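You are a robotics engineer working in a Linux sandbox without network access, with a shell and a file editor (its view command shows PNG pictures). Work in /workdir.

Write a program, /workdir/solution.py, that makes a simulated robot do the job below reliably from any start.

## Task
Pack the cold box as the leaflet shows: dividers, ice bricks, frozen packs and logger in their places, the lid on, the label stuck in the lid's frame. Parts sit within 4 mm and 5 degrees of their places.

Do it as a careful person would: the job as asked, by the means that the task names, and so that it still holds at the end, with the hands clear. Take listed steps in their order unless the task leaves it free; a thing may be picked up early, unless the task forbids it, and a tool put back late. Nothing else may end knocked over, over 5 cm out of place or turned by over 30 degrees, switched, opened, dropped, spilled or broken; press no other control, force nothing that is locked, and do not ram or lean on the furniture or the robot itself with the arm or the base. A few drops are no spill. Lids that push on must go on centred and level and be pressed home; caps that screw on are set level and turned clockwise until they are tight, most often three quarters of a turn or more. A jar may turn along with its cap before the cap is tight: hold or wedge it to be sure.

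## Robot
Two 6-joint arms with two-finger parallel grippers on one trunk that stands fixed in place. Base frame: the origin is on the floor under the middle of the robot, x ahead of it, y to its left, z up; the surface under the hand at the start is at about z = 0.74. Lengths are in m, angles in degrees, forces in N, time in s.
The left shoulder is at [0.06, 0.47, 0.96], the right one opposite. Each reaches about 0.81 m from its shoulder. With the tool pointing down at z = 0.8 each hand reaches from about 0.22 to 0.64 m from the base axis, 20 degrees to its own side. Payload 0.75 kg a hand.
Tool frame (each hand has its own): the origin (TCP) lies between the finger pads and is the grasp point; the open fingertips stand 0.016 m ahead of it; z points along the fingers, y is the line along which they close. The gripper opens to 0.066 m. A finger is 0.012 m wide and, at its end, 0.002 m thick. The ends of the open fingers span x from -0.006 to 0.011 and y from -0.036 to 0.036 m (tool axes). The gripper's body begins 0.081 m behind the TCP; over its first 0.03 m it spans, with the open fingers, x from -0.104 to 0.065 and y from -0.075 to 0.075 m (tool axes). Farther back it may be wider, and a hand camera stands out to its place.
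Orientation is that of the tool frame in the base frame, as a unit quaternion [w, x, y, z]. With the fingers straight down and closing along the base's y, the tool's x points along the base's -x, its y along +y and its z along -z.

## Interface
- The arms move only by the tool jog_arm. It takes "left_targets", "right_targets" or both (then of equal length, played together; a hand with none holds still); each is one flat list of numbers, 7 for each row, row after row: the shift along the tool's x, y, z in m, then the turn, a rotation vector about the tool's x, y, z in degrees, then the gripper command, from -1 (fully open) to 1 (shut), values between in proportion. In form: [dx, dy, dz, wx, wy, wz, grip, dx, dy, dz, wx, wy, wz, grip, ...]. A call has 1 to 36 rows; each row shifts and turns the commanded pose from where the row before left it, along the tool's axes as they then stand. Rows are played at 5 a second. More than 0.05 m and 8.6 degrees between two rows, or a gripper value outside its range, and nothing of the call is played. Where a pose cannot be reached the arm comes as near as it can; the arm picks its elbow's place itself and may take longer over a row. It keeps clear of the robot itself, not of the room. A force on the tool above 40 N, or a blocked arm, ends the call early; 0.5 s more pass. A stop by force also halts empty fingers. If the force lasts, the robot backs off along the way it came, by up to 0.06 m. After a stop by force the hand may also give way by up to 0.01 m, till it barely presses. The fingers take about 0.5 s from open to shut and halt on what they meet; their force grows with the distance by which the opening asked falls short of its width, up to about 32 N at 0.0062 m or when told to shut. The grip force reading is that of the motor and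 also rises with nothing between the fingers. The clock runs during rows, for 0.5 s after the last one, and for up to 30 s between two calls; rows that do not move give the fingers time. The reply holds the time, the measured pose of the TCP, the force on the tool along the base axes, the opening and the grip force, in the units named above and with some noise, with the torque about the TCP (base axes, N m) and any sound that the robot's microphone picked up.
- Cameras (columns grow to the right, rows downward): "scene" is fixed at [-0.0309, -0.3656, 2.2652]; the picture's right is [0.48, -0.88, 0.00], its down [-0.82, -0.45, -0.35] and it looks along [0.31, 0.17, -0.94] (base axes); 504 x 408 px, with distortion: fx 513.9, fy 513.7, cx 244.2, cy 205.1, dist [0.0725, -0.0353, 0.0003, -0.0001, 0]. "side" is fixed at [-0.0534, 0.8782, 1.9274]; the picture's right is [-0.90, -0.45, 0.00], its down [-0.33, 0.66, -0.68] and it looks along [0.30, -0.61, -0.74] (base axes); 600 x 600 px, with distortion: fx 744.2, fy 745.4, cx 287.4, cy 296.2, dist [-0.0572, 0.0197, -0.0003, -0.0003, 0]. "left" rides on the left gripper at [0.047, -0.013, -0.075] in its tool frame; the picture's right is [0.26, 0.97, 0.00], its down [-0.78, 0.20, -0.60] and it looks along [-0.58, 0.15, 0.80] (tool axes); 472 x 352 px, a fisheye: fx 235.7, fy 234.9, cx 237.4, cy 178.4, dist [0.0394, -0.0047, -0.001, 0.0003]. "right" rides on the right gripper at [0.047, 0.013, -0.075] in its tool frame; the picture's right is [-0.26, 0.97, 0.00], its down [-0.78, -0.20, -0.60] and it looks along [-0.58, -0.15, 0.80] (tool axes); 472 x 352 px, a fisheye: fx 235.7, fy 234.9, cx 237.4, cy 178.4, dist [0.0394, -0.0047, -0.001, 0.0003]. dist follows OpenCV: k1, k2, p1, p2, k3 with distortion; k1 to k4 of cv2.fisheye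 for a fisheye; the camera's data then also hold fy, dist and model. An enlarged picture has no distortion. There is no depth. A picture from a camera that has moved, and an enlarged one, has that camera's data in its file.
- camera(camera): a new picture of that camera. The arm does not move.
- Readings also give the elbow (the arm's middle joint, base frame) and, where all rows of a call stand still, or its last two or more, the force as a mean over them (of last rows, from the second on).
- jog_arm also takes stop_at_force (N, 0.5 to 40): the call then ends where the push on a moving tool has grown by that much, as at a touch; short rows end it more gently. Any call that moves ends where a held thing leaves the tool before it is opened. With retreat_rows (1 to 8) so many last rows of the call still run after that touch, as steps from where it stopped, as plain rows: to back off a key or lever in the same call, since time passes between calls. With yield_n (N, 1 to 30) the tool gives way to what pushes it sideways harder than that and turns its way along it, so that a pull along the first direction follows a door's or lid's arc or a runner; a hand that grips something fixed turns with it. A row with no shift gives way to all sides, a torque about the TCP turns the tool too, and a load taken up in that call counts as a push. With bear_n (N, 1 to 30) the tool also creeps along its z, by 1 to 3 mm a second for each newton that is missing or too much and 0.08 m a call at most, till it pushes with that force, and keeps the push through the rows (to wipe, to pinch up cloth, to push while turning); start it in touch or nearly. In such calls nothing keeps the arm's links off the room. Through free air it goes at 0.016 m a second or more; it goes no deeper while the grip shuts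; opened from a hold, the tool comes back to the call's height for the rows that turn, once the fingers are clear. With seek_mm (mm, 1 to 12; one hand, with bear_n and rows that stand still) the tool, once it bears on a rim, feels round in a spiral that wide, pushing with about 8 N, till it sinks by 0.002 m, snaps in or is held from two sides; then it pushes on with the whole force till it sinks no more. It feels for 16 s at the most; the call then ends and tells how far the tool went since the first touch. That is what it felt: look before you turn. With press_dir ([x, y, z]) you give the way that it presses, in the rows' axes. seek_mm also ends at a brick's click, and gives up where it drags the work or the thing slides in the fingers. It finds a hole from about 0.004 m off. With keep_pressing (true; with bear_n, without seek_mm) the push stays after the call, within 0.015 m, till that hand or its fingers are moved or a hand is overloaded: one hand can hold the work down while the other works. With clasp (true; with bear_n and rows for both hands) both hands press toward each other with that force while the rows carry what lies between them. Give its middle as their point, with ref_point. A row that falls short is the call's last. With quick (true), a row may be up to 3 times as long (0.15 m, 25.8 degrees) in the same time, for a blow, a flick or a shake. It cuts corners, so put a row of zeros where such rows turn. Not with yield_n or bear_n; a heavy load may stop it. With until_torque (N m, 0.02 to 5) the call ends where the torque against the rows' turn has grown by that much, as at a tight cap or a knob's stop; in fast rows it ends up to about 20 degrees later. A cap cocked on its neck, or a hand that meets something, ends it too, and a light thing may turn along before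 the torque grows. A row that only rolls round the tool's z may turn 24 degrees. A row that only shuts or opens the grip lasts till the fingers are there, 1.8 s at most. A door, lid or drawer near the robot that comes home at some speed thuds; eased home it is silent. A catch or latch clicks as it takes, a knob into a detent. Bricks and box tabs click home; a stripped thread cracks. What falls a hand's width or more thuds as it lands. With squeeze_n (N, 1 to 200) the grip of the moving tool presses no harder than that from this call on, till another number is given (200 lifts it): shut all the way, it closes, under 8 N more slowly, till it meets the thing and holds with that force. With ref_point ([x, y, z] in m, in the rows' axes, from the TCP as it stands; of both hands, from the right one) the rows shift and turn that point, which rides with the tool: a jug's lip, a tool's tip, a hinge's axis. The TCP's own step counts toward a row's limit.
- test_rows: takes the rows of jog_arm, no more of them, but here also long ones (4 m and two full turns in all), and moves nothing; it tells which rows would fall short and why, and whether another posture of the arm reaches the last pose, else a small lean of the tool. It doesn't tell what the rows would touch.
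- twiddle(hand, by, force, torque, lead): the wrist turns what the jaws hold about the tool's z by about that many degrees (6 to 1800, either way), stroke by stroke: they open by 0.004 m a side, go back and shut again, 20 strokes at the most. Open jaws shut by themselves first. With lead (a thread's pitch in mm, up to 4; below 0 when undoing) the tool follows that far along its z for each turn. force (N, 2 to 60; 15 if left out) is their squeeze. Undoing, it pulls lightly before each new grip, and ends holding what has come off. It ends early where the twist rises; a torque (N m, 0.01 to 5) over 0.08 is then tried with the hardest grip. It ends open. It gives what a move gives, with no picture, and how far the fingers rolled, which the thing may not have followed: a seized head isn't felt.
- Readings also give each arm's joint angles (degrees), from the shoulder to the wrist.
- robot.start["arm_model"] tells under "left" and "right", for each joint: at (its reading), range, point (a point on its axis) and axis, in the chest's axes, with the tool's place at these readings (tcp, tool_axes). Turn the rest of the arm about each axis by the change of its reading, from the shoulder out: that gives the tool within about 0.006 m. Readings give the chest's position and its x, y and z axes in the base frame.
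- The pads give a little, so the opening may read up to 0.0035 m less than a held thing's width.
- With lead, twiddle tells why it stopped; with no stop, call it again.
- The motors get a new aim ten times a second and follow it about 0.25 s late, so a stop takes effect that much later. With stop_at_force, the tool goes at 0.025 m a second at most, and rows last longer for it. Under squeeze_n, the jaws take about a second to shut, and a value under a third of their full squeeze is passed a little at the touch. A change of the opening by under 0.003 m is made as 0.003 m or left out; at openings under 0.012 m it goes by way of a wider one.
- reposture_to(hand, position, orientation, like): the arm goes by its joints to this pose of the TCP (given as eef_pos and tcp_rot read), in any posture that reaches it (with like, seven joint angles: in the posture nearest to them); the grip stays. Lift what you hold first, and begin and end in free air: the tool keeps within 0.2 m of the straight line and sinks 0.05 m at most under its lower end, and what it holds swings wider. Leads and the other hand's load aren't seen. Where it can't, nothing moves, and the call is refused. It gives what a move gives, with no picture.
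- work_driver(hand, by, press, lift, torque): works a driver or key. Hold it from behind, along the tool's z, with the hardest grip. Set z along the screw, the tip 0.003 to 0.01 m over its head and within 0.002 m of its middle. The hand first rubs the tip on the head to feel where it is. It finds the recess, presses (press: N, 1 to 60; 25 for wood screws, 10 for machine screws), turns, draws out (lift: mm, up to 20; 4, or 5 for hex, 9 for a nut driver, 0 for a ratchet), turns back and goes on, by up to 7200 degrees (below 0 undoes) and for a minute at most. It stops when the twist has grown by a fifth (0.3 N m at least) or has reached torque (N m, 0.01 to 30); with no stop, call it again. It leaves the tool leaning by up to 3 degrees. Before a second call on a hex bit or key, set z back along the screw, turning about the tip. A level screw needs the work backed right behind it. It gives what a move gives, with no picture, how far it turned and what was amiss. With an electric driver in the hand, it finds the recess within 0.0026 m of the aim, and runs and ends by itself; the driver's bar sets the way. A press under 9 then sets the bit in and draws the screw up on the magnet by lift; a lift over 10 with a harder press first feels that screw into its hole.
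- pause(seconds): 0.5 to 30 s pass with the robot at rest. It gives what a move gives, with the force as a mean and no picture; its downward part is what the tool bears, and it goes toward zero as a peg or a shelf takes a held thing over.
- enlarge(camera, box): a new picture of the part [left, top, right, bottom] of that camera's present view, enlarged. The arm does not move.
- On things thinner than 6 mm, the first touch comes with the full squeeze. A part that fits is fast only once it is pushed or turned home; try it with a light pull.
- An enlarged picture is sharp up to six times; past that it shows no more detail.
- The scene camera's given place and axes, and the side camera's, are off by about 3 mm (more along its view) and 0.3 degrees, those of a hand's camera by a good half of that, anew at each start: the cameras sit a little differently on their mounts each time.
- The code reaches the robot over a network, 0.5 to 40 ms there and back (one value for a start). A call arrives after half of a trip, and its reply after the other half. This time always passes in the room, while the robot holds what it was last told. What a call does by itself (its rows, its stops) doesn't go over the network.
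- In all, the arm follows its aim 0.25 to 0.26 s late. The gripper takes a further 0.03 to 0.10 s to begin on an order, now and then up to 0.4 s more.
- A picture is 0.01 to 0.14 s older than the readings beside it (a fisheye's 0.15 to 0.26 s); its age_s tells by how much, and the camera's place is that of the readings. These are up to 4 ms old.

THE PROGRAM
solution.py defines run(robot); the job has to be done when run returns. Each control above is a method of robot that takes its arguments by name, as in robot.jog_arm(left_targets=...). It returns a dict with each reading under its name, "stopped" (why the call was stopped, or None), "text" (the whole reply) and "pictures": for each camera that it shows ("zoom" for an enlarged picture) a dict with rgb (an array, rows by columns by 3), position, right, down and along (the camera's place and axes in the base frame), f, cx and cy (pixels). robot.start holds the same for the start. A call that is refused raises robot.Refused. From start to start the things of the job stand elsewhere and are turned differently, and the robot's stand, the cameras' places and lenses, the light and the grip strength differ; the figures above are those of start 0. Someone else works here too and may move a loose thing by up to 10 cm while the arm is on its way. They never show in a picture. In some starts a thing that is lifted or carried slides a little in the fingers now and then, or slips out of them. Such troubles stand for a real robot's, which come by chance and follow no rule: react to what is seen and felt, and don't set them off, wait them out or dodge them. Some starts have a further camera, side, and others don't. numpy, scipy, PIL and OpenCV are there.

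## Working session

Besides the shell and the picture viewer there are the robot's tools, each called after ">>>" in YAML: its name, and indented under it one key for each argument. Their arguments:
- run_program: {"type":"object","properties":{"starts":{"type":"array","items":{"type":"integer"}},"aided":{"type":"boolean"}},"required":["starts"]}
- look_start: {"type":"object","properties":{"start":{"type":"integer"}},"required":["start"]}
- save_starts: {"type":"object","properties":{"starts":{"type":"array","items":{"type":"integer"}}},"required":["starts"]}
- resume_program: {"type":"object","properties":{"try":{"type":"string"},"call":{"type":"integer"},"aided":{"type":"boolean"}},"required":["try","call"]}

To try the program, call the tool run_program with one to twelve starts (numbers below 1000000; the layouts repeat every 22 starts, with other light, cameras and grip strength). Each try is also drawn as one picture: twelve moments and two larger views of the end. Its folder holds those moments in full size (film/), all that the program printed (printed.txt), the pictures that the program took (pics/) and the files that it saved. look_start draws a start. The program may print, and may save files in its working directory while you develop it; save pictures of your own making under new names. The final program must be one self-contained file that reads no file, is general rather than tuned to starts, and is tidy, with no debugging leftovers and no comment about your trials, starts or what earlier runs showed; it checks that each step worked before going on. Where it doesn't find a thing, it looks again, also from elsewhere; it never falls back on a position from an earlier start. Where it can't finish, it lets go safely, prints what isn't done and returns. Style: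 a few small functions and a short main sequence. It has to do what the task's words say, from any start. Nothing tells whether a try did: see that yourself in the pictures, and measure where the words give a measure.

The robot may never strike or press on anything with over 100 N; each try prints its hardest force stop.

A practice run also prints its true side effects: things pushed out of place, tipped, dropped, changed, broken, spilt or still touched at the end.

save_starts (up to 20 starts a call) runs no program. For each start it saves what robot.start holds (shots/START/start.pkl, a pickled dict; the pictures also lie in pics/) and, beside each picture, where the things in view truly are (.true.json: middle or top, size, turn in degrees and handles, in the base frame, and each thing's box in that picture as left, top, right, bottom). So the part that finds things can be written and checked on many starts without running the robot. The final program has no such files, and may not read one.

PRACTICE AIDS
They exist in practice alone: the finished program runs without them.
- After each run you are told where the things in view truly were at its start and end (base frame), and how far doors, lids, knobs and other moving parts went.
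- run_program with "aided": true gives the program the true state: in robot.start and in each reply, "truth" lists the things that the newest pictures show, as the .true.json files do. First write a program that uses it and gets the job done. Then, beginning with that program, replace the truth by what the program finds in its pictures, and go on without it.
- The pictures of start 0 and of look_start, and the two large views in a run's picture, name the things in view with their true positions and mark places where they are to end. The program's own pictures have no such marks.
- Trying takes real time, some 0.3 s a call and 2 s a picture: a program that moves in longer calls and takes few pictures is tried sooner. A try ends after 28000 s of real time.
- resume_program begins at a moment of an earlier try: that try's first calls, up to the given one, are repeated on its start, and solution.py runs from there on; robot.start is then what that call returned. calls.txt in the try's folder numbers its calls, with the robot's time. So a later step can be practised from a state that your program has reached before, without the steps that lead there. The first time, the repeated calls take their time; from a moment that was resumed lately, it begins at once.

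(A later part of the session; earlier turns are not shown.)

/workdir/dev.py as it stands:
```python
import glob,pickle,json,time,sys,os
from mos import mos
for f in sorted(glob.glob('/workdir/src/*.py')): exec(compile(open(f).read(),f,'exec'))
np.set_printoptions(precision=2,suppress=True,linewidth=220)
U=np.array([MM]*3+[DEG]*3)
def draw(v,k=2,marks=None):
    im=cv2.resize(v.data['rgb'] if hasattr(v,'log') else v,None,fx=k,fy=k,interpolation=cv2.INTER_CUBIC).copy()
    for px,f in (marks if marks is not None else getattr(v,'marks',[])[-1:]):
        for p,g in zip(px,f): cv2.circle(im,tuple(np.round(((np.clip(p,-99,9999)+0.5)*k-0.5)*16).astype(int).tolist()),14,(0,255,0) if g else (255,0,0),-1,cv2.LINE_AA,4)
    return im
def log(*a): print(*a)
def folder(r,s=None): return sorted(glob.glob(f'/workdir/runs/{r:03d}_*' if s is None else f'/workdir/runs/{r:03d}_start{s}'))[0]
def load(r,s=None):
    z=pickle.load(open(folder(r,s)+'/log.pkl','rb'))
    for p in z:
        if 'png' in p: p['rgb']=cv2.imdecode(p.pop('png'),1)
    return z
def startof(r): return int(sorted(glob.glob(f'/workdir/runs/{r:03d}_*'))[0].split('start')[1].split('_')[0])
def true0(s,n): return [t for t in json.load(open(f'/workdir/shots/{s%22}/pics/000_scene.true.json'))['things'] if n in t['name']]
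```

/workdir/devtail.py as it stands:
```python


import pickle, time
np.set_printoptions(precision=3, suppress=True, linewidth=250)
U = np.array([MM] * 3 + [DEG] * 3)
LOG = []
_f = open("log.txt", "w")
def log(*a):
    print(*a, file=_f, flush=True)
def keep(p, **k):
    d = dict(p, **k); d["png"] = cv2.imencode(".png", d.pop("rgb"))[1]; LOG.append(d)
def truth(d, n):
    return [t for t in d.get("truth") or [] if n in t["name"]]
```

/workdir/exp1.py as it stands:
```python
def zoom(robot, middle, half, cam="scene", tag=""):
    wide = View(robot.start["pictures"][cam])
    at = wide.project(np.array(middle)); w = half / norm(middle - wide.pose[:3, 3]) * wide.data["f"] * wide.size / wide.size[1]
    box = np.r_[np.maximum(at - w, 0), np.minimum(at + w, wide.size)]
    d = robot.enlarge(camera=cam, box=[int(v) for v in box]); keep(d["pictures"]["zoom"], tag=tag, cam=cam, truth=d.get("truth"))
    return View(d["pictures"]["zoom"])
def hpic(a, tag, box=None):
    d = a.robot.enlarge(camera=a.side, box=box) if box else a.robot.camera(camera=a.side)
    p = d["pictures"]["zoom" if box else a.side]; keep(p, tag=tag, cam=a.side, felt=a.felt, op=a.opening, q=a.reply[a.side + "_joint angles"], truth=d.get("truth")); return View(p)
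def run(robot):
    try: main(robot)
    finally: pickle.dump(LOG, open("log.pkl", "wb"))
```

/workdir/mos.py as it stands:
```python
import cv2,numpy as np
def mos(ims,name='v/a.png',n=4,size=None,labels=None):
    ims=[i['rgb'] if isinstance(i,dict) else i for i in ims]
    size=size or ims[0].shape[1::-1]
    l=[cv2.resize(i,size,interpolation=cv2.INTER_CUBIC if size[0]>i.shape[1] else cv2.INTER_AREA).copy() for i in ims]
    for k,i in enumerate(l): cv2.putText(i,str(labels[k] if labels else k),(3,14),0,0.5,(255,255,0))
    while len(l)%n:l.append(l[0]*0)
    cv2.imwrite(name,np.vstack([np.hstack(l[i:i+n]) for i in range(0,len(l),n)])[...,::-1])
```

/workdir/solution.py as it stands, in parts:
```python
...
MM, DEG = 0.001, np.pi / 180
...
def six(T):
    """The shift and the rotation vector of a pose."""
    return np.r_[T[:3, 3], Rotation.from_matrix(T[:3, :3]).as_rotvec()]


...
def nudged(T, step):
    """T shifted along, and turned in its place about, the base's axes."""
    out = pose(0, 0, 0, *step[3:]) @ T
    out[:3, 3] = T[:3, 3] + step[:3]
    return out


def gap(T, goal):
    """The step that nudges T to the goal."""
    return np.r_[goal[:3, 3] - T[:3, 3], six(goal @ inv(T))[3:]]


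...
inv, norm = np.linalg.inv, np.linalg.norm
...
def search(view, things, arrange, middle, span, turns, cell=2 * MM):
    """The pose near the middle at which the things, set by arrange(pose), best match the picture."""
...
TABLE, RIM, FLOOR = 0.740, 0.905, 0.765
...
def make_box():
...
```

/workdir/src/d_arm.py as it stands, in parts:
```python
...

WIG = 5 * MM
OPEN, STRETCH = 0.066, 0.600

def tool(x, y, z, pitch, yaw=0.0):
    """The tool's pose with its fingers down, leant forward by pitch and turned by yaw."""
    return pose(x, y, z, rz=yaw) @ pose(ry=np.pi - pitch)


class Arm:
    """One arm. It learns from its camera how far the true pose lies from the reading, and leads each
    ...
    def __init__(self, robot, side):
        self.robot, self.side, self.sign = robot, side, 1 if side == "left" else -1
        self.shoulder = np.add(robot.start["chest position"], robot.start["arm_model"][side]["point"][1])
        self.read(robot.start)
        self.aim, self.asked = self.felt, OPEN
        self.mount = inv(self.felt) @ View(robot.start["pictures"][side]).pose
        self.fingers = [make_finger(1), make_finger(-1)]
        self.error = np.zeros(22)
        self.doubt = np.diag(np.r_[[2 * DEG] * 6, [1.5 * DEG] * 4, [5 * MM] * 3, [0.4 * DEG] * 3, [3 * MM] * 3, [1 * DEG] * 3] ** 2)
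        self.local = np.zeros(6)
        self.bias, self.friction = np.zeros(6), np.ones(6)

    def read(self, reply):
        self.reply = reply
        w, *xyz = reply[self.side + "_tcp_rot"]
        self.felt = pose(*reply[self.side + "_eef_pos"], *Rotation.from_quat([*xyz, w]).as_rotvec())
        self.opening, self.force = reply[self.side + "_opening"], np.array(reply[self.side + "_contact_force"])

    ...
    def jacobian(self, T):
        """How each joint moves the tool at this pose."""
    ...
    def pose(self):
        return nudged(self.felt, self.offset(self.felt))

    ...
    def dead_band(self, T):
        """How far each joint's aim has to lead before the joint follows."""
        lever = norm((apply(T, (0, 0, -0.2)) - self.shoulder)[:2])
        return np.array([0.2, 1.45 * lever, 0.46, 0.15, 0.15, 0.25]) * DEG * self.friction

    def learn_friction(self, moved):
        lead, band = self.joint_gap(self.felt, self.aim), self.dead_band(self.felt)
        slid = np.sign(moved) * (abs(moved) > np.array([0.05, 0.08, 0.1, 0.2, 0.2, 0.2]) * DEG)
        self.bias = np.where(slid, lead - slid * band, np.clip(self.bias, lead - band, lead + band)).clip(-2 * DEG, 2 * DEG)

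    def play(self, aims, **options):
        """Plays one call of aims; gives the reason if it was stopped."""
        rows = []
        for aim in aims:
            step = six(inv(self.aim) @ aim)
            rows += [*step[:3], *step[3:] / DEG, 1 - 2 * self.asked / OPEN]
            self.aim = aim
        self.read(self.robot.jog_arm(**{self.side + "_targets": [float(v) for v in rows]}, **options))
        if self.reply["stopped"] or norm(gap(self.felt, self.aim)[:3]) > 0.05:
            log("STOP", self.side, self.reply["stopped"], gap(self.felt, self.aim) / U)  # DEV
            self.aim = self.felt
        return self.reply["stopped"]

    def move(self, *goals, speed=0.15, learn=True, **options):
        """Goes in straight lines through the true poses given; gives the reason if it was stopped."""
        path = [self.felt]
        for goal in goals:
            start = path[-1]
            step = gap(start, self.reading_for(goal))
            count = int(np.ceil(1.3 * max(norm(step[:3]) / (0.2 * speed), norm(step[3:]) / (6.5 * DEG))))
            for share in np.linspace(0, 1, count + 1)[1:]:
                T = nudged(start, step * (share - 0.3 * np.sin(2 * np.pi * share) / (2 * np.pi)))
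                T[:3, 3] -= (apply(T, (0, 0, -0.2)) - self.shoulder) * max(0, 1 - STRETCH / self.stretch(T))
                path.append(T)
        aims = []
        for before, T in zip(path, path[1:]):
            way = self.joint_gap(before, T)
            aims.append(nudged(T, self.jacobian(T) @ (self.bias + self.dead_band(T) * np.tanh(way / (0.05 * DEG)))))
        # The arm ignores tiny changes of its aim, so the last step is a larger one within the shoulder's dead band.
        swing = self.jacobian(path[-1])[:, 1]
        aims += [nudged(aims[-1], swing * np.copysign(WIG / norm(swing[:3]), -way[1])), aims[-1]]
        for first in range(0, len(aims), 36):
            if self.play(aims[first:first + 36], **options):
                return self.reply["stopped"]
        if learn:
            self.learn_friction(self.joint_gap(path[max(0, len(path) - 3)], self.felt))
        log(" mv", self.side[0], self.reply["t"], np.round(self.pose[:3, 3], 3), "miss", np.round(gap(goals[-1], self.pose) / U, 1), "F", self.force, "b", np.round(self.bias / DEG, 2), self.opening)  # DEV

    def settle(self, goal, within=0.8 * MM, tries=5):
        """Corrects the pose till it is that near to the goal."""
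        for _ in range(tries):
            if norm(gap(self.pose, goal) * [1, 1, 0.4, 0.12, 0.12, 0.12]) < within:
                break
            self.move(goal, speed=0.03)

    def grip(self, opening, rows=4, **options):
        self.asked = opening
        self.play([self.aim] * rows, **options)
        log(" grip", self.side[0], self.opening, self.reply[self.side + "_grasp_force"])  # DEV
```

View /workdir/v/a.png

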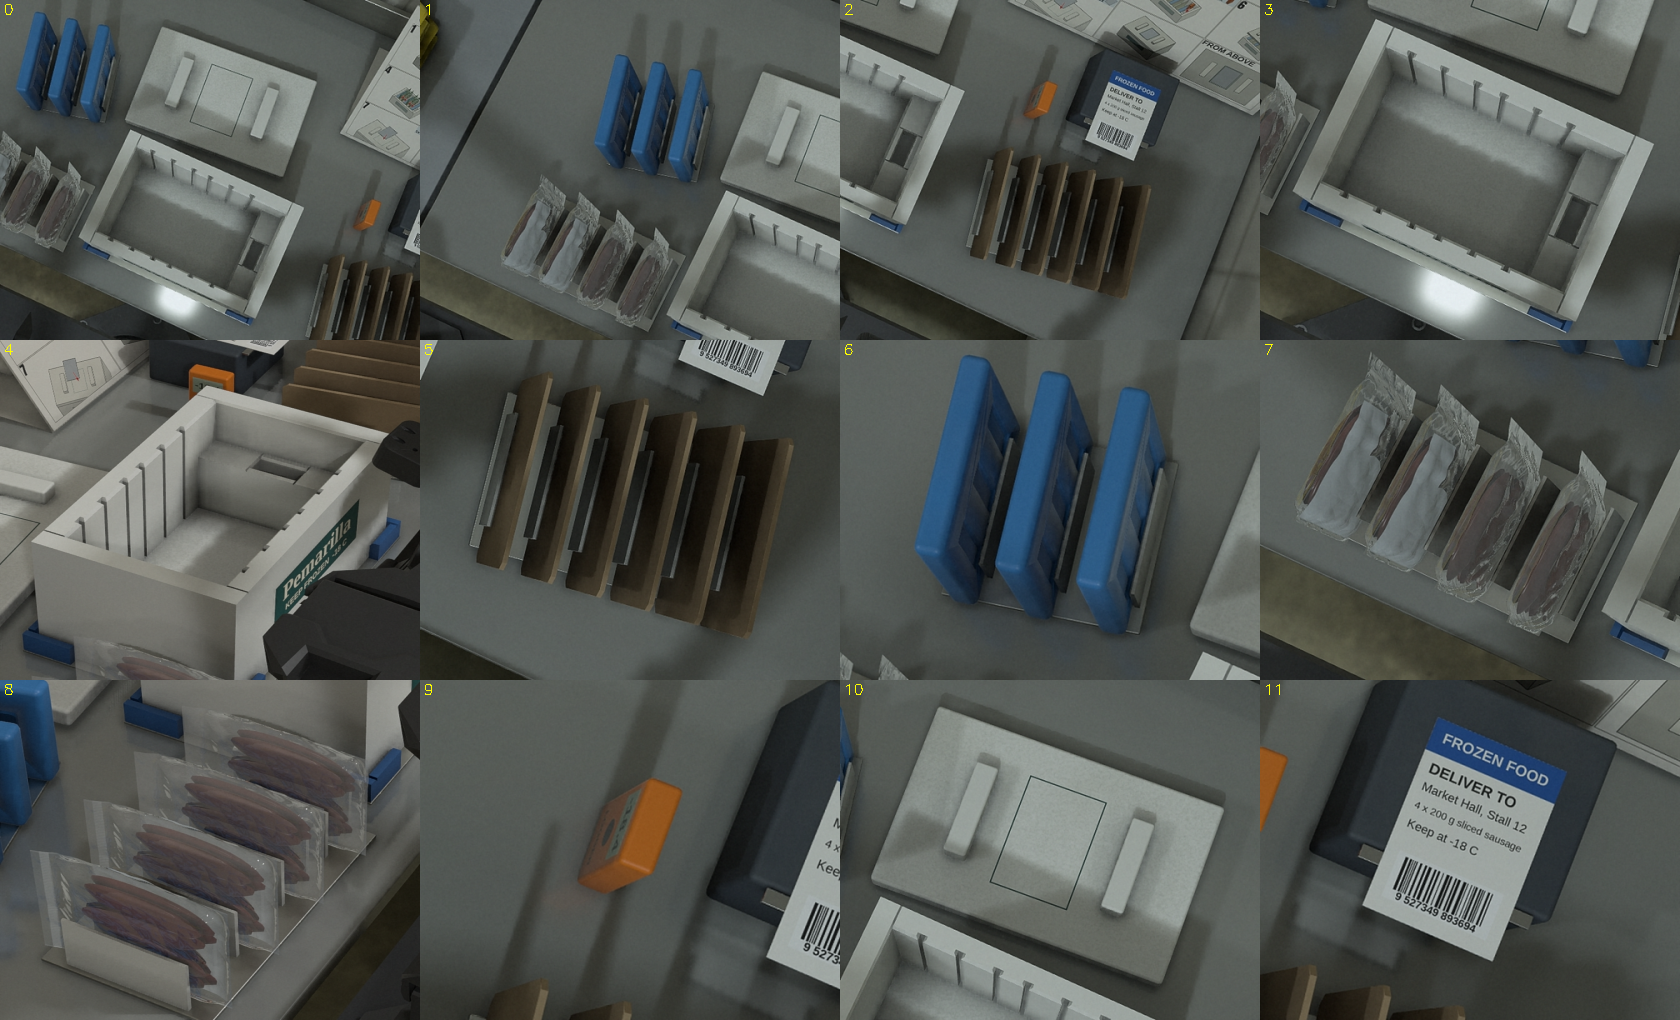

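View /workdir/v/b.png

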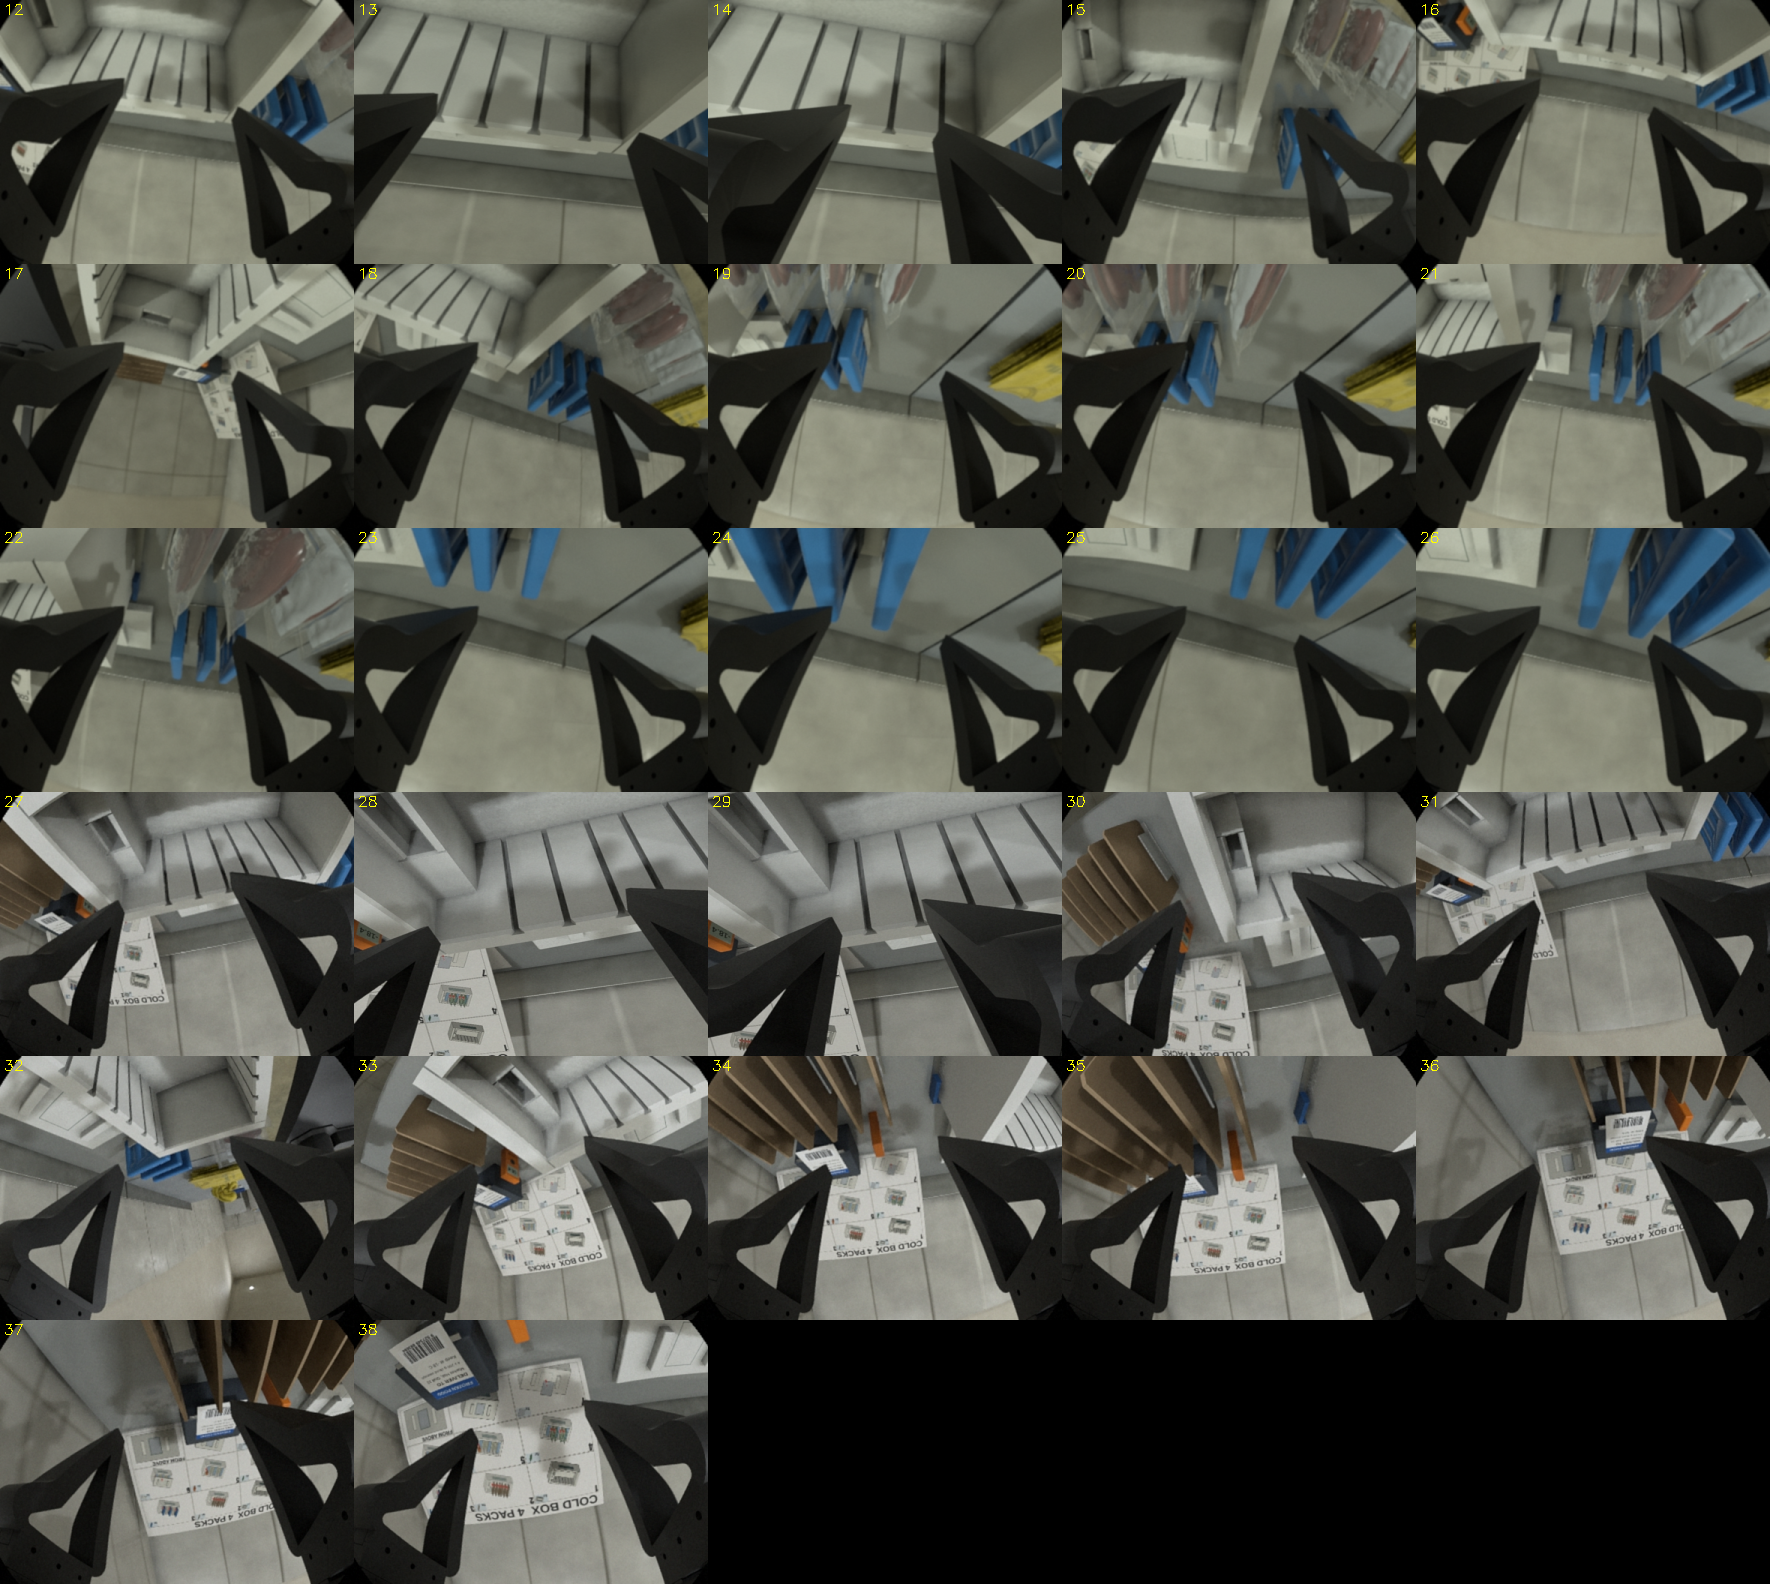

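```bash
cd /workdir && python - <<'EOF'
s=open('src/d_arm.py').read()
s=s.replace("WIG = 5 * MM\n","")
s=s.replace("        self.bias, self.friction = np.zeros(6), np.ones(6)\n","        self.trim = np.zeros(6)\n")
s=s.replace(" * DEG * self.friction"," * DEG")
a=s.index("    def learn_friction"); b=s.index("    def play")
s=s[:a]+s[b:]
s=s.replace("speed=0.15, learn=True,","speed=0.15,")
a=s.index("            aims.append(nudged(T, self.jac"); b=s.index("        for first in range")
s=s[:a]+"""            aims.append(nudged(T, self.trim + self.jacobian(T) @ (self.dead_band(T) * np.tanh(way / (0.05 * DEG)))))
        aims.append(aims[-1])
"""+s[b:]
a=s.index("        if learn:"); b=s.index('        log(" mv"')
s=s[:a]+s[b:]
s=s.replace('"b", np.round(self.bias / DEG, 2), ','')
a=s.index("    def settle"); b=s.index("    def grip")
s=s[:a]+'''    def settle(self, goal, within=0.8 * MM):
        """Comes down to the goal again and again in the same way, trimming the aim till it arrives that near."""
        above = nudged(goal, np.r_[(0, 0, 0.010) - 0.010 * goal[:3, 2], 0, 0, 0])
        for _ in range(4):
            self.move(nudged(above, np.r_[0.008 * goal[:3, 0], 0, 0, 0]), nudged(goal, [0, 0, 0.008, 0, 0, 0]), goal, speed=0.05)
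            miss = gap(self.pose, goal)
            if norm(miss * [0.7, 1, 0.4, 0.1, 0.1, 0.1]) < within:
                break
            self.trim += miss

'''+s[b:]
open('src/d_arm.py','w').write(s)
EOF
cat > exps/collect2.py <<'EOF'
def main(robot):
    L, R = Arm(robot, "left"), Arm(robot, "right")
    log("chest", robot.start["chest position"], robot.start["chest axes"], L.shoulder, R.shoulder)
    for a in (L, R): a.move(tool(0.17, 0.17 * a.sign, 1.03, 40 * DEG))
    v = zoom(robot, np.array([0.52, 0, 0.85]), 0.3, tag="mid")
    zoom(robot, np.array([0.5, 0.32, 0.82]), 0.28, tag="lft"); zoom(robot, np.array([0.48, -0.34, 0.82]), 0.26, tag="rgt")
    box = make_box()
    def arr(T): box.pose = T
    B = search(v, [box], arr, np.array([0.41, 0, RIM]), 0.08, np.arange(-12, 12.1, 1.5) * DEG); log("box", six(B) / U)
    zoom(robot, B[:3, 3] - (0, 0, 0.03), 0.18, tag="box")
    for n, h in (("divider", 0.15), ("brick", 0.13), ("pack", 0.15), ("logger", 0.09), ("lid", 0.18), ("label", 0.1)):
        c = np.mean([t["centre"] for t in truth(robot.start, n)], 0); zoom(robot, c, h, tag=n)
    for a in (L, R):
        s = a.sign
        g = B @ tool(-0.06, 0.06 * s, 0.07, 10 * DEG)
        a.move(g); hpic(a, "cal"); hpic(a, "fing", [118, 60, 354, 236])
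        a.grip(0.02); hpic(a, "fing", [178, 85, 296, 173]); a.asked = OPEN
        for g in (tool(-0.02, 0.1 * s, 0.10, 20 * DEG), tool(-0.02, -0.02 * s, 0.11, 45 * DEG)):
            a.move(B @ g); log("settle"); a.settle(B @ g, 0.3 * MM); hpic(a, "cal"); log("down")
            for d in (0.01, 0.03, 0.06): a.move(pose(z=-d) @ B @ g, speed=0.05)
        for n in (("pack", "brick") if s > 0 else ("divider", "logger")):
            ts = truth(robot.start, n); log(n)
            for t in (ts[0], ts[-1])[:len(ts)]:
                T = pose(*t["centre"][:2], t["foot_top_z"][1], rz=(t["yaw"] + 90) * DEG)
                g = T @ tool(-0.01, 0, 0, 30 * DEG) @ pose(z=-0.08); up = g.copy(); up[2, 3] = 0.98
                a.move(up, g); hpic(a, n); a.move(up)
        a.move(tool(0.4, 0.2 * a.sign, 1.03, 40 * DEG), tool(0.17, 0.17 * a.sign, 1.03, 40 * DEG))
EOF
cat > mk.sh <<'EOF'
#!/bin/sh
cd /workdir && cat src/*.py devtail.py exp1.py exps/$1.py > solution.py && python -m py_compile solution.py
EOF
chmod +x mk.sh; ./mk.sh collect2
```

```text
(no output)
```

>>> run_program:
  starts: [0,2,3,4,5,6,7,9]
  aided: true

```text
start 0: the program ran to its end; ended at 115 s after 81 calls; force stops 0; side effects: none; picture: runs/010_start0/film.png
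truly, at the start (base frame, m): card divider middle [0.36, -0.284, 0.799], turned -84.0 degrees; card divider middle [0.364, -0.324, 0.799], turned -84.0 degrees; card divider middle [0.368, -0.364, 0.799], turned -84.0 degrees; card divider middle [0.373, -0.403, 0.799], turned -84.0 degrees; card divider middle [0.377, -0.443, 0.799], turned -84.0 degrees; card divider middle [0.381, -0.483, 0.799], turned -84.0 degrees; ice brick middle [0.571, 0.321, 0.805], turned -86.0 degrees; ice brick middle [0.575, 0.263, 0.805], turned -86.0 degrees; ice brick middle [0.579, 0.205, 0.805], turned -86.0 degrees; frozen portion pack middle [0.345, 0.434, 0.808], turned -69.0 degrees; frozen portion pack middle [0.364, 0.373, 0.808], turned -69.0 degrees; frozen portion pack middle [0.383, 0.311, 0.808], turned -69.0 degrees; frozen portion pack middle [0.402, 0.25, 0.808], turned -69.0 degrees; temperature logger middle [0.597, -0.278, 0.782], turned -83.0 degrees; cold box lid middle [0.655, -0.019, 0.765], turned -86.0 degrees; shipping label middle [0.566, -0.388, 0.815], turned -84.0 degrees
truly, at the end (base frame, m): card divider middle [0.36, -0.284, 0.799], turned -84.0 degrees; card divider middle [0.364, -0.324, 0.799], turned -84.0 degrees; card divider middle [0.368, -0.364, 0.799], turned -84.0 degrees; card divider middle [0.373, -0.403, 0.799], turned -84.0 degrees; card divider middle [0.377, -0.443, 0.799], turned -84.0 degrees; card divider middle [0.381, -0.483, 0.799], turned -84.0 degrees; ice brick middle [0.571, 0.321, 0.805], turned -86.0 degrees; ice brick middle [0.575, 0.263, 0.805], turned -86.0 degrees; ice brick middle [0.579, 0.205, 0.805], turned -86.0 degrees; frozen portion pack middle [0.345, 0.434, 0.808], turned -69.0 degrees; frozen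 portion pack middle [0.364, 0.373, 0.808], turned -69.0 degrees; frozen portion pack middle [0.383, 0.311, 0.808], turned -69.0 degrees; frozen portion pack middle [0.402, 0.25, 0.808], turned -69.0 degrees; temperature logger middle [0.597, -0.278, 0.782], turned -83.0 degrees; cold box lid middle [0.655, -0.019, 0.765], turned -86.0 degrees; shipping label middle [0.566, -0.388, 0.815], turned -84.0 degrees

start 2: the program ran to its end; ended at 116 s after 81 calls; force stops 0; side effects: none; picture: runs/010_start2/film.png
truly, at the start (base frame, m): card divider middle [0.424, -0.283, 0.799], turned -114.0 degrees; card divider middle [0.408, -0.319, 0.799], turned -114.0 degrees; card divider middle [0.392, -0.356, 0.799], turned -114.0 degrees; card divider middle [0.376, -0.393, 0.799], turned -114.0 degrees; card divider middle [0.36, -0.429, 0.799], turned -114.0 degrees; card divider middle [0.344, -0.466, 0.799], turned -114.0 degrees; ice brick middle [0.554, 0.326, 0.805], turned -77.0 degrees; ice brick middle [0.567, 0.27, 0.805], turned -77.0 degrees; ice brick middle [0.581, 0.213, 0.805], turned -77.0 degrees; frozen portion pack middle [0.357, 0.396, 0.808], turned -83.0 degrees; frozen portion pack middle [0.361, 0.332, 0.808], turned -83.0 degrees; frozen portion pack middle [0.365, 0.268, 0.808], turned -83.0 degrees; frozen portion pack middle [0.369, 0.204, 0.808], turned -83.0 degrees; temperature logger middle [0.604, -0.217, 0.782], turned -58.0 degrees; cold box lid middle [0.651, -0.015, 0.765], turned -90.0 degrees; shipping label middle [0.585, -0.422, 0.815], turned -103.0 degrees
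truly, at the end (base frame, m): card divider middle [0.424, -0.283, 0.799], turned -114.0 degrees; card divider middle [0.408, -0.319, 0.799], turned -114.0 degrees; card divider middle [0.392, -0.356, 0.799], turned -114.0 degrees; card divider middle [0.376, -0.393, 0.799], turned -114.0 degrees; card divider middle [0.36, -0.429, 0.799], turned -114.0 degrees; card divider middle [0.344, -0.466, 0.799], turned -114.0 degrees; ice brick middle [0.554, 0.326, 0.805], turned -77.0 degrees; ice brick middle [0.567, 0.27, 0.805], turned -77.0 degrees; ice brick middle [0.581, 0.213, 0.805], turned -77.0 degrees; frozen portion pack middle [0.357, 0.396, 0.808], turned -83.0 degrees; frozen portion pack middle [0.361, 0.332, 0.808], turned -83.0 degrees; frozen portion pack middle [0.365, 0.268, 0.808], turned -83.0 degrees; frozen portion pack middle [0.369, 0.204, 0.808], turned -83.0 degrees; temperature logger middle [0.604, -0.217, 0.782], turned -58.0 degrees; cold box lid middle [0.651, -0.015, 0.765], turned -90.0 degrees; shipping label middle [0.585, -0.422, 0.815], turned -103.0 degrees

start 3: the program ran to its end; ended at 115 s after 81 calls; force stops 0; side effects: none; picture: runs/010_start3/film.png
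truly, at the start (base frame, m): card divider middle [0.399, -0.268, 0.799], turned -106.0 degrees; card divider middle [0.389, -0.306, 0.799], turned -106.0 degrees; card divider middle [0.378, -0.345, 0.799], turned -106.0 degrees; card divider middle [0.367, -0.383, 0.799], turned -106.0 degrees; card divider middle [0.356, -0.422, 0.799], turned -106.0 degrees; card divider middle [0.346, -0.46, 0.799], turned -106.0 degrees; ice brick middle [0.615, 0.317, 0.805], turned -62.0 degrees; ice brick middle [0.642, 0.265, 0.805], turned -62.0 degrees; ice brick middle [0.669, 0.214, 0.805], turned -62.0 degrees; frozen portion pack middle [0.433, 0.425, 0.808], turned -102.0 degrees; frozen portion pack middle [0.416, 0.363, 0.808], turned -102.0 degrees; frozen portion pack middle [0.4, 0.302, 0.808], turned -102.0 degrees; frozen portion pack middle [0.383, 0.24, 0.808], turned -102.0 degrees; temperature logger middle [0.524, -0.225, 0.782], turned -100.0 degrees; cold box lid middle [0.651, -0.015, 0.765], turned -90.0 degrees; shipping label middle [0.563, -0.373, 0.815], turned -89.0 degrees
truly, at the end (base frame, m): card divider middle [0.399, -0.268, 0.799], turned -106.0 degrees; card divider middle [0.389, -0.306, 0.799], turned -106.0 degrees; card divider middle [0.378, -0.345, 0.799], turned -106.0 degrees; card divider middle [0.367, -0.383, 0.799], turned -106.0 degrees; card divider middle [0.356, -0.422, 0.799], turned -106.0 degrees; card divider middle [0.346, -0.46, 0.799], turned -106.0 degrees; ice brick middle [0.615, 0.317, 0.805], turned -62.0 degrees; ice brick middle [0.642, 0.265, 0.805], turned -62.0 degrees; ice brick middle [0.669, 0.214, 0.805], turned -62.0 degrees; frozen portion pack middle [0.433, 0.425, 0.808], turned -102.0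 degrees; frozen portion pack middle [0.416, 0.363, 0.808], turned -102.0 degrees; frozen portion pack middle [0.4, 0.302, 0.808], turned -102.0 degrees; frozen portion pack middle [0.383, 0.24, 0.808], turned -102.0 degrees; temperature logger middle [0.524, -0.225, 0.782], turned -100.0 degrees; cold box lid middle [0.651, -0.015, 0.765], turned -90.0 degrees; shipping label middle [0.563, -0.373, 0.815], turned -89.0 degrees

start 4: the program ran to its end; ended at 117 s after 81 calls; force stops 0; side effects: none; picture: runs/010_start4/film.png
truly, at the start (base frame, m): card divider middle [0.393, -0.265, 0.799], turned -92.0 degrees; card divider middle [0.391, -0.305, 0.799], turned -92.0 degrees; card divider middle [0.39, -0.345, 0.799], turned -92.0 degrees; card divider middle [0.388, -0.385, 0.799], turned -92.0 degrees; card divider middle [0.386, -0.425, 0.799], turned -92.0 degrees; card divider middle [0.385, -0.465, 0.799], turned -92.0 degrees; ice brick middle [0.659, 0.323, 0.805], turned -91.0 degrees; ice brick middle [0.659, 0.265, 0.805], turned -91.0 degrees; ice brick middle [0.658, 0.207, 0.805], turned -91.0 degrees; frozen portion pack middle [0.438, 0.405, 0.808], turned -74.0 degrees; frozen portion pack middle [0.452, 0.342, 0.808], turned -74.0 degrees; frozen portion pack middle [0.465, 0.279, 0.808], turned -74.0 degrees; frozen portion pack middle [0.479, 0.217, 0.808], turned -74.0 degrees; temperature logger middle [0.636, -0.233, 0.782], turned -98.0 degrees; cold box lid middle [0.64, -0.004, 0.765], turned -90.0 degrees; shipping label middle [0.59, -0.413, 0.815], turned -113.0 degrees
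truly, at the end (base frame, m): card divider middle [0.393, -0.265, 0.799], turned -92.0 degrees; card divider middle [0.391, -0.305, 0.799], turned -92.0 degrees; card divider middle [0.39, -0.345, 0.799], turned -92.0 degrees; card divider middle [0.388, -0.385, 0.799], turned -92.0 degrees; card divider middle [0.386, -0.425, 0.799], turned -92.0 degrees; card divider middle [0.385, -0.465, 0.799], turned -92.0 degrees; ice brick middle [0.659, 0.323, 0.805], turned -91.0 degrees; ice brick middle [0.659, 0.265, 0.805], turned -91.0 degrees; ice brick middle [0.658, 0.207, 0.805], turned -91.0 degrees; frozen portion pack middle [0.438, 0.405, 0.808], turned -74.0 degrees; frozen portion pack middle [0.452, 0.342, 0.808], turned -74.0 degrees; frozen portion pack middle [0.465, 0.279, 0.808], turned -74.0 degrees; frozen portion pack middle [0.479, 0.217, 0.808], turned -74.0 degrees; temperature logger middle [0.636, -0.233, 0.782], turned -98.0 degrees; cold box lid middle [0.64, -0.004, 0.765], turned -90.0 degrees; shipping label middle [0.59, -0.413, 0.815], turned -113.0 degrees

start 5: the program ran to its end; ended at 116 s after 81 calls; force stops 0; side effects: none; picture: runs/010_start5/film.png
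truly, at the start (base frame, m): card divider middle [0.346, -0.239, 0.799], turned -74.0 degrees; card divider middle [0.357, -0.277, 0.799], turned -74.0 degrees; card divider middle [0.368, -0.315, 0.799], turned -74.0 degrees; card divider middle [0.379, -0.354, 0.799], turned -74.0 degrees; card divider middle [0.391, -0.392, 0.799], turned -74.0 degrees; card divider middle [0.402, -0.431, 0.799], turned -74.0 degrees; ice brick middle [0.591, 0.364, 0.805], turned -88.0 degrees; ice brick middle [0.593, 0.307, 0.805], turned -88.0 degrees; ice brick middle [0.595, 0.249, 0.805], turned -88.0 degrees; frozen portion pack middle [0.405, 0.428, 0.808], turned -94.0 degrees; frozen portion pack middle [0.396, 0.364, 0.808], turned -94.0 degrees; frozen portion pack middle [0.388, 0.301, 0.808], turned -94.0 degrees; frozen portion pack middle [0.379, 0.238, 0.808], turned -94.0 degrees; temperature logger middle [0.597, -0.172, 0.782], turned -88.0 degrees; cold box lid middle [0.647, 0.022, 0.765], turned -88.0 degrees; shipping label middle [0.565, -0.451, 0.815], turned -101.0 degrees
truly, at the end (base frame, m): card divider middle [0.346, -0.239, 0.799], turned -74.0 degrees; card divider middle [0.357, -0.277, 0.799], turned -74.0 degrees; card divider middle [0.368, -0.315, 0.799], turned -74.0 degrees; card divider middle [0.379, -0.354, 0.799], turned -74.0 degrees; card divider middle [0.391, -0.392, 0.799], turned -74.0 degrees; card divider middle [0.402, -0.431, 0.799], turned -74.0 degrees; ice brick middle [0.591, 0.364, 0.805], turned -88.0 degrees; ice brick middle [0.593, 0.307, 0.805], turned -88.0 degrees; ice brick middle [0.595, 0.249, 0.805], turned -88.0 degrees; frozen portion pack middle [0.405, 0.428, 0.808], turned -94.0 degrees;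 frozen portion pack middle [0.396, 0.364, 0.808], turned -94.0 degrees; frozen portion pack middle [0.388, 0.301, 0.808], turned -94.0 degrees; frozen portion pack middle [0.379, 0.238, 0.808], turned -94.0 degrees; temperature logger middle [0.597, -0.172, 0.782], turned -88.0 degrees; cold box lid middle [0.647, 0.022, 0.765], turned -88.0 degrees; shipping label middle [0.565, -0.451, 0.815], turned -101.0 degrees

start 6: the program ran to its end; ended at 117 s after 81 calls; force stops 0; side effects: none; picture: runs/010_start6/film.png
truly, at the start (base frame, m): card divider middle [0.406, -0.24, 0.799], turned -87.0 degrees; card divider middle [0.408, -0.28, 0.799], turned -87.0 degrees; card divider middle [0.41, -0.32, 0.799], turned -87.0 degrees; card divider middle [0.412, -0.36, 0.799], turned -87.0 degrees; card divider middle [0.413, -0.4, 0.799], turned -87.0 degrees; card divider middle [0.415, -0.44, 0.799], turned -87.0 degrees; ice brick middle [0.638, 0.32, 0.805], turned -74.0 degrees; ice brick middle [0.653, 0.264, 0.805], turned -74.0 degrees; ice brick middle [0.669, 0.208, 0.805], turned -74.0 degrees; frozen portion pack middle [0.355, 0.414, 0.808], turned -71.0 degrees; frozen portion pack middle [0.372, 0.352, 0.808], turned -71.0 degrees; frozen portion pack middle [0.388, 0.29, 0.808], turned -71.0 degrees; frozen portion pack middle [0.405, 0.228, 0.808], turned -71.0 degrees; temperature logger middle [0.58, -0.217, 0.782], turned -63.0 degrees; cold box lid middle [0.64, -0.02, 0.765], turned -90.0 degrees; shipping label middle [0.615, -0.375, 0.815], turned -77.0 degrees
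truly, at the end (base frame, m): card divider middle [0.406, -0.24, 0.799], turned -87.0 degrees; card divider middle [0.408, -0.28, 0.799], turned -87.0 degrees; card divider middle [0.41, -0.32, 0.799], turned -87.0 degrees; card divider middle [0.412, -0.36, 0.799], turned -87.0 degrees; card divider middle [0.413, -0.4, 0.799], turned -87.0 degrees; card divider middle [0.415, -0.44, 0.799], turned -87.0 degrees; ice brick middle [0.638, 0.32, 0.805], turned -74.0 degrees; ice brick middle [0.653, 0.264, 0.805], turned -74.0 degrees; ice brick middle [0.669, 0.208, 0.805], turned -74.0 degrees; frozen portion pack middle [0.355, 0.414, 0.808], turned -71.0 degrees; frozen portion pack middle [0.372, 0.352, 0.808], turned -71.0 degrees; frozen portion pack middle [0.388, 0.29, 0.808], turned -71.0 degrees; frozen portion pack middle [0.405, 0.228, 0.808], turned -71.0 degrees; temperature logger middle [0.58, -0.217, 0.782], turned -63.0 degrees; cold box lid middle [0.64, -0.02, 0.765], turned -90.0 degrees; shipping label middle [0.615, -0.375, 0.815], turned -77.0 degrees

start 7: the program ran to its end; ended at 116 s after 81 calls; force stops 0; side effects: none; picture: runs/010_start7/film.png
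truly, at the start (base frame, m): card divider middle [0.377, -0.264, 0.799], turned -96.0 degrees; card divider middle [0.373, -0.304, 0.799], turned -96.0 degrees; card divider middle [0.369, -0.344, 0.799], turned -96.0 degrees; card divider middle [0.365, -0.383, 0.799], turned -96.0 degrees; card divider middle [0.361, -0.423, 0.799], turned -96.0 degrees; card divider middle [0.357, -0.463, 0.799], turned -96.0 degrees; ice brick middle [0.605, 0.321, 0.805], turned -62.0 degrees; ice brick middle [0.632, 0.269, 0.805], turned -62.0 degrees; ice brick middle [0.658, 0.218, 0.805], turned -62.0 degrees; frozen portion pack middle [0.37, 0.407, 0.808], turned -74.0 degrees; frozen portion pack middle [0.384, 0.344, 0.808], turned -74.0 degrees; frozen portion pack middle [0.397, 0.282, 0.808], turned -74.0 degrees; frozen portion pack middle [0.411, 0.219, 0.808], turned -74.0 degrees; temperature logger middle [0.644, -0.225, 0.782], turned -99.0 degrees; cold box lid middle [0.649, -0.015, 0.765], turned -90.0 degrees; shipping label middle [0.586, -0.361, 0.815], turned -98.0 degrees
truly, at the end (base frame, m): card divider middle [0.377, -0.264, 0.799], turned -96.0 degrees; card divider middle [0.373, -0.304, 0.799], turned -96.0 degrees; card divider middle [0.369, -0.344, 0.799], turned -96.0 degrees; card divider middle [0.365, -0.383, 0.799], turned -96.0 degrees; card divider middle [0.361, -0.423, 0.799], turned -96.0 degrees; card divider middle [0.357, -0.463, 0.799], turned -96.0 degrees; ice brick middle [0.605, 0.321, 0.805], turned -62.0 degrees; ice brick middle [0.632, 0.269, 0.805], turned -62.0 degrees; ice brick middle [0.658, 0.218, 0.805], turned -62.0 degrees; frozen portion pack middle [0.37, 0.407, 0.808], turned -74.0 degrees; frozen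 portion pack middle [0.384, 0.344, 0.808], turned -74.0 degrees; frozen portion pack middle [0.397, 0.282, 0.808], turned -74.0 degrees; frozen portion pack middle [0.411, 0.219, 0.808], turned -74.0 degrees; temperature logger middle [0.644, -0.225, 0.782], turned -99.0 degrees; cold box lid middle [0.649, -0.015, 0.765], turned -90.0 degrees; shipping label middle [0.586, -0.361, 0.815], turned -98.0 degrees

start 9: the program ran to its end; ended at 115 s after 81 calls; force stops 0; side effects: none; picture: runs/010_start9/film.png
truly, at the start (base frame, m): card divider middle [0.364, -0.231, 0.799], turned -94.0 degrees; card divider middle [0.361, -0.27, 0.799], turned -94.0 degrees; card divider middle [0.358, -0.31, 0.799], turned -94.0 degrees; card divider middle [0.355, -0.35, 0.799], turned -94.0 degrees; card divider middle [0.353, -0.39, 0.799], turned -94.0 degrees; card divider middle [0.35, -0.43, 0.799], turned -94.0 degrees; ice brick middle [0.608, 0.327, 0.805], turned -105.0 degrees; ice brick middle [0.593, 0.271, 0.805], turned -105.0 degrees; ice brick middle [0.579, 0.214, 0.805], turned -105.0 degrees; frozen portion pack middle [0.354, 0.426, 0.808], turned -80.0 degrees; frozen portion pack middle [0.362, 0.362, 0.808], turned -80.0 degrees; frozen portion pack middle [0.369, 0.299, 0.808], turned -80.0 degrees; frozen portion pack middle [0.376, 0.235, 0.808], turned -80.0 degrees; temperature logger middle [0.544, -0.303, 0.782], turned -92.0 degrees; cold box lid middle [0.651, -0.015, 0.765], turned -90.0 degrees; shipping label middle [0.554, -0.413, 0.815], turned -125.0 degrees
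truly, at the end (base frame, m): card divider middle [0.364, -0.231, 0.799], turned -94.0 degrees; card divider middle [0.361, -0.27, 0.799], turned -94.0 degrees; card divider middle [0.358, -0.31, 0.799], turned -94.0 degrees; card divider middle [0.355, -0.35, 0.799], turned -94.0 degrees; card divider middle [0.353, -0.39, 0.799], turned -94.0 degrees; card divider middle [0.35, -0.43, 0.799], turned -94.0 degrees; ice brick middle [0.608, 0.327, 0.805], turned -105.0 degrees; ice brick middle [0.593, 0.271, 0.805], turned -105.0 degrees; ice brick middle [0.579, 0.214, 0.805], turned -105.0 degrees; frozen portion pack middle [0.354, 0.426, 0.808], turned -80.0 degrees; frozen portion pack middle [0.362, 0.362, 0.808], turned -80.0 degrees; frozen portion pack middle [0.369, 0.299, 0.808], turned -80.0 degrees; frozen portion pack middle [0.376, 0.235, 0.808], turned -80.0 degrees; temperature logger middle [0.544, -0.303, 0.782], turned -92.0 degrees; cold box lid middle [0.651, -0.015, 0.765], turned -90.0 degrees; shipping label middle [0.554, -0.413, 0.815], turned -125.0 degrees
```

```bash
cd /workdir && grep -h "^box\|^chest" runs/010_*/log.txt | cut -c1-170; for s in 0 5; do sed -n '/settle/,/^pack/p' runs/010_start$s/log.txt | head -19 | cut -d' ' -f3-| sed 's/ 0.06.*//; s/\[[^]]*\] miss//'; done
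```

```text
chest [-0.0, -0.0001, 0.9599] [[1.0, 0.0, 0.0], [0.0, 1.0, 0.0], [0.0, 0.0, 1.0]] [0.06 0.47 0.96] [ 0.06 -0.47  0.96]
box [404. -16. 905.   0.   0.   0.]
chest [-0.0001, 0.0001, 0.9601] [[1.0, 0.0, 0.0], [0.0, 1.0, 0.0], [0.0, 0.0, 1.0]] [0.06 0.47 0.96] [ 0.06 -0.47  0.96]
box [408. -20. 905.   0.   0.   0.]
chest [-0.0, -0.0001, 0.9599] [[1.0, 0.0, 0.0], [0.0, 1.0, 0.0], [0.0, 0.0, 1.0]] [0.06 0.47 0.96] [ 0.06 -0.47  0.96]
box [416.  -8. 905.   0.   0.   0.]
chest [-0.0, 0.0001, 0.9599] [[1.0, 0.0, 0.0], [0.0, 1.0, 0.0], [0.0, 0.0, 1.0]] [0.06 0.47 0.96] [ 0.06 -0.47  0.96]
box [418. -16. 905.   0.   0.   0.]
chest [-0.0001, 0.0001, 0.9599] [[1.0, 0.0, 0.0], [0.0, 1.0, 0.0], [0.0, 0.0, 1.0]] [0.06 0.47 0.96] [ 0.06 -0.47  0.96]
box [414. -14. 905.   0.   0.   0.]
chest [-0.0, 0.0002, 0.9599] [[1.0, 0.0, 0.0], [0.0, 1.0, 0.0], [0.0, 0.0, 1.0]] [0.06 0.47 0.96] [ 0.06 -0.47  0.96]
box [414. -14. 905.   0.   0.   0.]
chest [0.0001, 0.0002, 0.9599] [[1.0, 0.0, 0.0], [0.0, 1.0, 0.0], [0.0, 0.0, 1.0]] [0.06 0.47 0.96] [ 0.06 -0.47  0.96]
box [410. -16. 905.   0.   0.   0.]
chest [-0.0001, 0.0001, 0.96] [[1.0, -0.0002, 0.0], [0.0002, 1.0, 0.0], [0.0, 0.0, 1.0]] [0.06 0.47 0.96] [ 0.06 -0.47  0.96]
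box [406.  -8. 905.   0.   0.   0.]
settle
l 14.2  [-2.3 -0.6 -1.7  0.2 -0.  -0.2] F [-0.2 -0.3  3.6]
l 16.4  [ 0.6  0.9 -2.2  0.2  0.3  0. ] F [-4.7  6.8 -2. ]
l 18.5  [ 1.  -0.4  2.4 -0.1 -0.3  0.1] F [ 0.  -0.1  2.8]
l 20.7  [-0.9  1.1 -1.6  0.1  0.2  0. ] F [-3.8  4.8 -0.6]
down
l 21.8  [ 1.  -0.7  1.   0.1 -0.1 -0.1] F [ 1.2 -0.4  4.1]
l 23.2  [ 1.2 -0.8  1.3  0.1 -0.1 -0.1] F [ 0.8 -1.2  4.5]
l 24.9  [ 0.9 -0.7  0.7  0.1 -0.   0. ] F [ 0.6 -1.4  3.6]
l 26.9  [ 0.8 -1.9 -0.6  0.1 -0.   0.3] F [-1.7  8.4 -0.1]
settle
l 29.0  [ 0.2 -1.6  3.3 -0.1 -0.   0.1] F [  3.8 -10.7   3.4]
l 30.9  [ 0.7 -0.3 -2.3  0.  -0.1 -0.1] F [  4.8 -12.9   3.4]
l 33.1  [-0.6  0.   1.6  0.  -0.1  0. ] F [  3.8 -10.2   3.3]
l 35.2  [ 0.3 -0.1 -2.7  0.   0.1  0. ] F [ 3.8 -8.6  2.2]
down
l 36.2  [0.3 0.8 2.  0.2 0.2 0.1] F [  5.3 -15.3   3.2]
l 37.6  [ 0.9  0.2 -0.7  0.2 -0.   0.2] F [ 0.6 -2.   4.6]
l 39.1  [ 0.8  0.7 -2.3  0.3 -0.   0.2] F [-0.5 -1.8  3.8]
settle
l 14.6  [-0.9 -2.  -1.3  0.   0.2 -0.2] F [ 0.6 -2.1  3.6]
l 16.7  [ 0.9  1.7 -0.8  0.3 -0.   0.2] F [ 0.7 -1.1  3.6]
l 18.8  [-1.  -0.9 -0.1 -0.3 -0.  -0.1] F [ 0.8 -1.7  4.2]
l 21.0  [-0.8 -0.5 -2.7  0.2  0.1 -0.1] F [ 2.2 -3.6  3.5]
down
l 22.0  [ 0.7  0.6  1.2  0.1  0.1 -0.1] F [ 4.5 -8.   2.5]
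l 23.3  [ 0.8 -0.   2.  -0.1  0.1 -0. ] F [-0.1 -0.9  4.4]
l 25.0  [ 0.1  0.5  2.  -0.1  0.1 -0.1] F [ 1.6 -1.5  3.3]
l 27.0  [-0.1  0.4 -0.2  0.5 -0.1  0.3] F [-5.7 16.8 -3.6]
settle
l 29.1  [ 0.6  0.8  1.2  0.5 -0.2  0.2] F [-2.5  6.5 -2.7]
l 31.3  [ 0.9 -0.3  3.  -0.3 -0.2 -0.1] F [  3.7 -11.3   3.3]
l 33.4  [-0.3  0.7 -0.9  0.2  0.1  0.1] F [  5.  -11.8   2.9]
l 35.5  [-0.6 -0.6 -1.8 -0.1 -0.  -0.1] F [  4.7 -13.6   2.7]
down
l 36.7  [ 0.5  0.   1.7 -0.1 -0.  -0. ] F [-2.7  2.7  2.2]
l 38.0  [ 0.5 -0.9 -1.9 -0.2  0.2  0.2] F [ 1.2 -1.5  4.2]
l 39.6  [ 0.1 -0.1 -2.5 -0.   0.1  0.1] F [ 0.9 -2.5  3. ]
```

```bash
cd /workdir && python -c "
from dev import *
ims=[]
for s in (0,3,5):
    z=[p for p in load(10,s) if p['tag']=='fing']
    for p in z:
        im=(255*(p['rgb']/255.)**0.5).astype(np.uint8); ims.append(im)
print(z[0]['rgb'].shape,z[1]['rgb'].shape,z[0]['f'],z[1]['f'])
mos(ims,n=4,size=(472,352))
"
```

```text
(472, 472, 3) (472, 472, 3) 399.3 881.3
```

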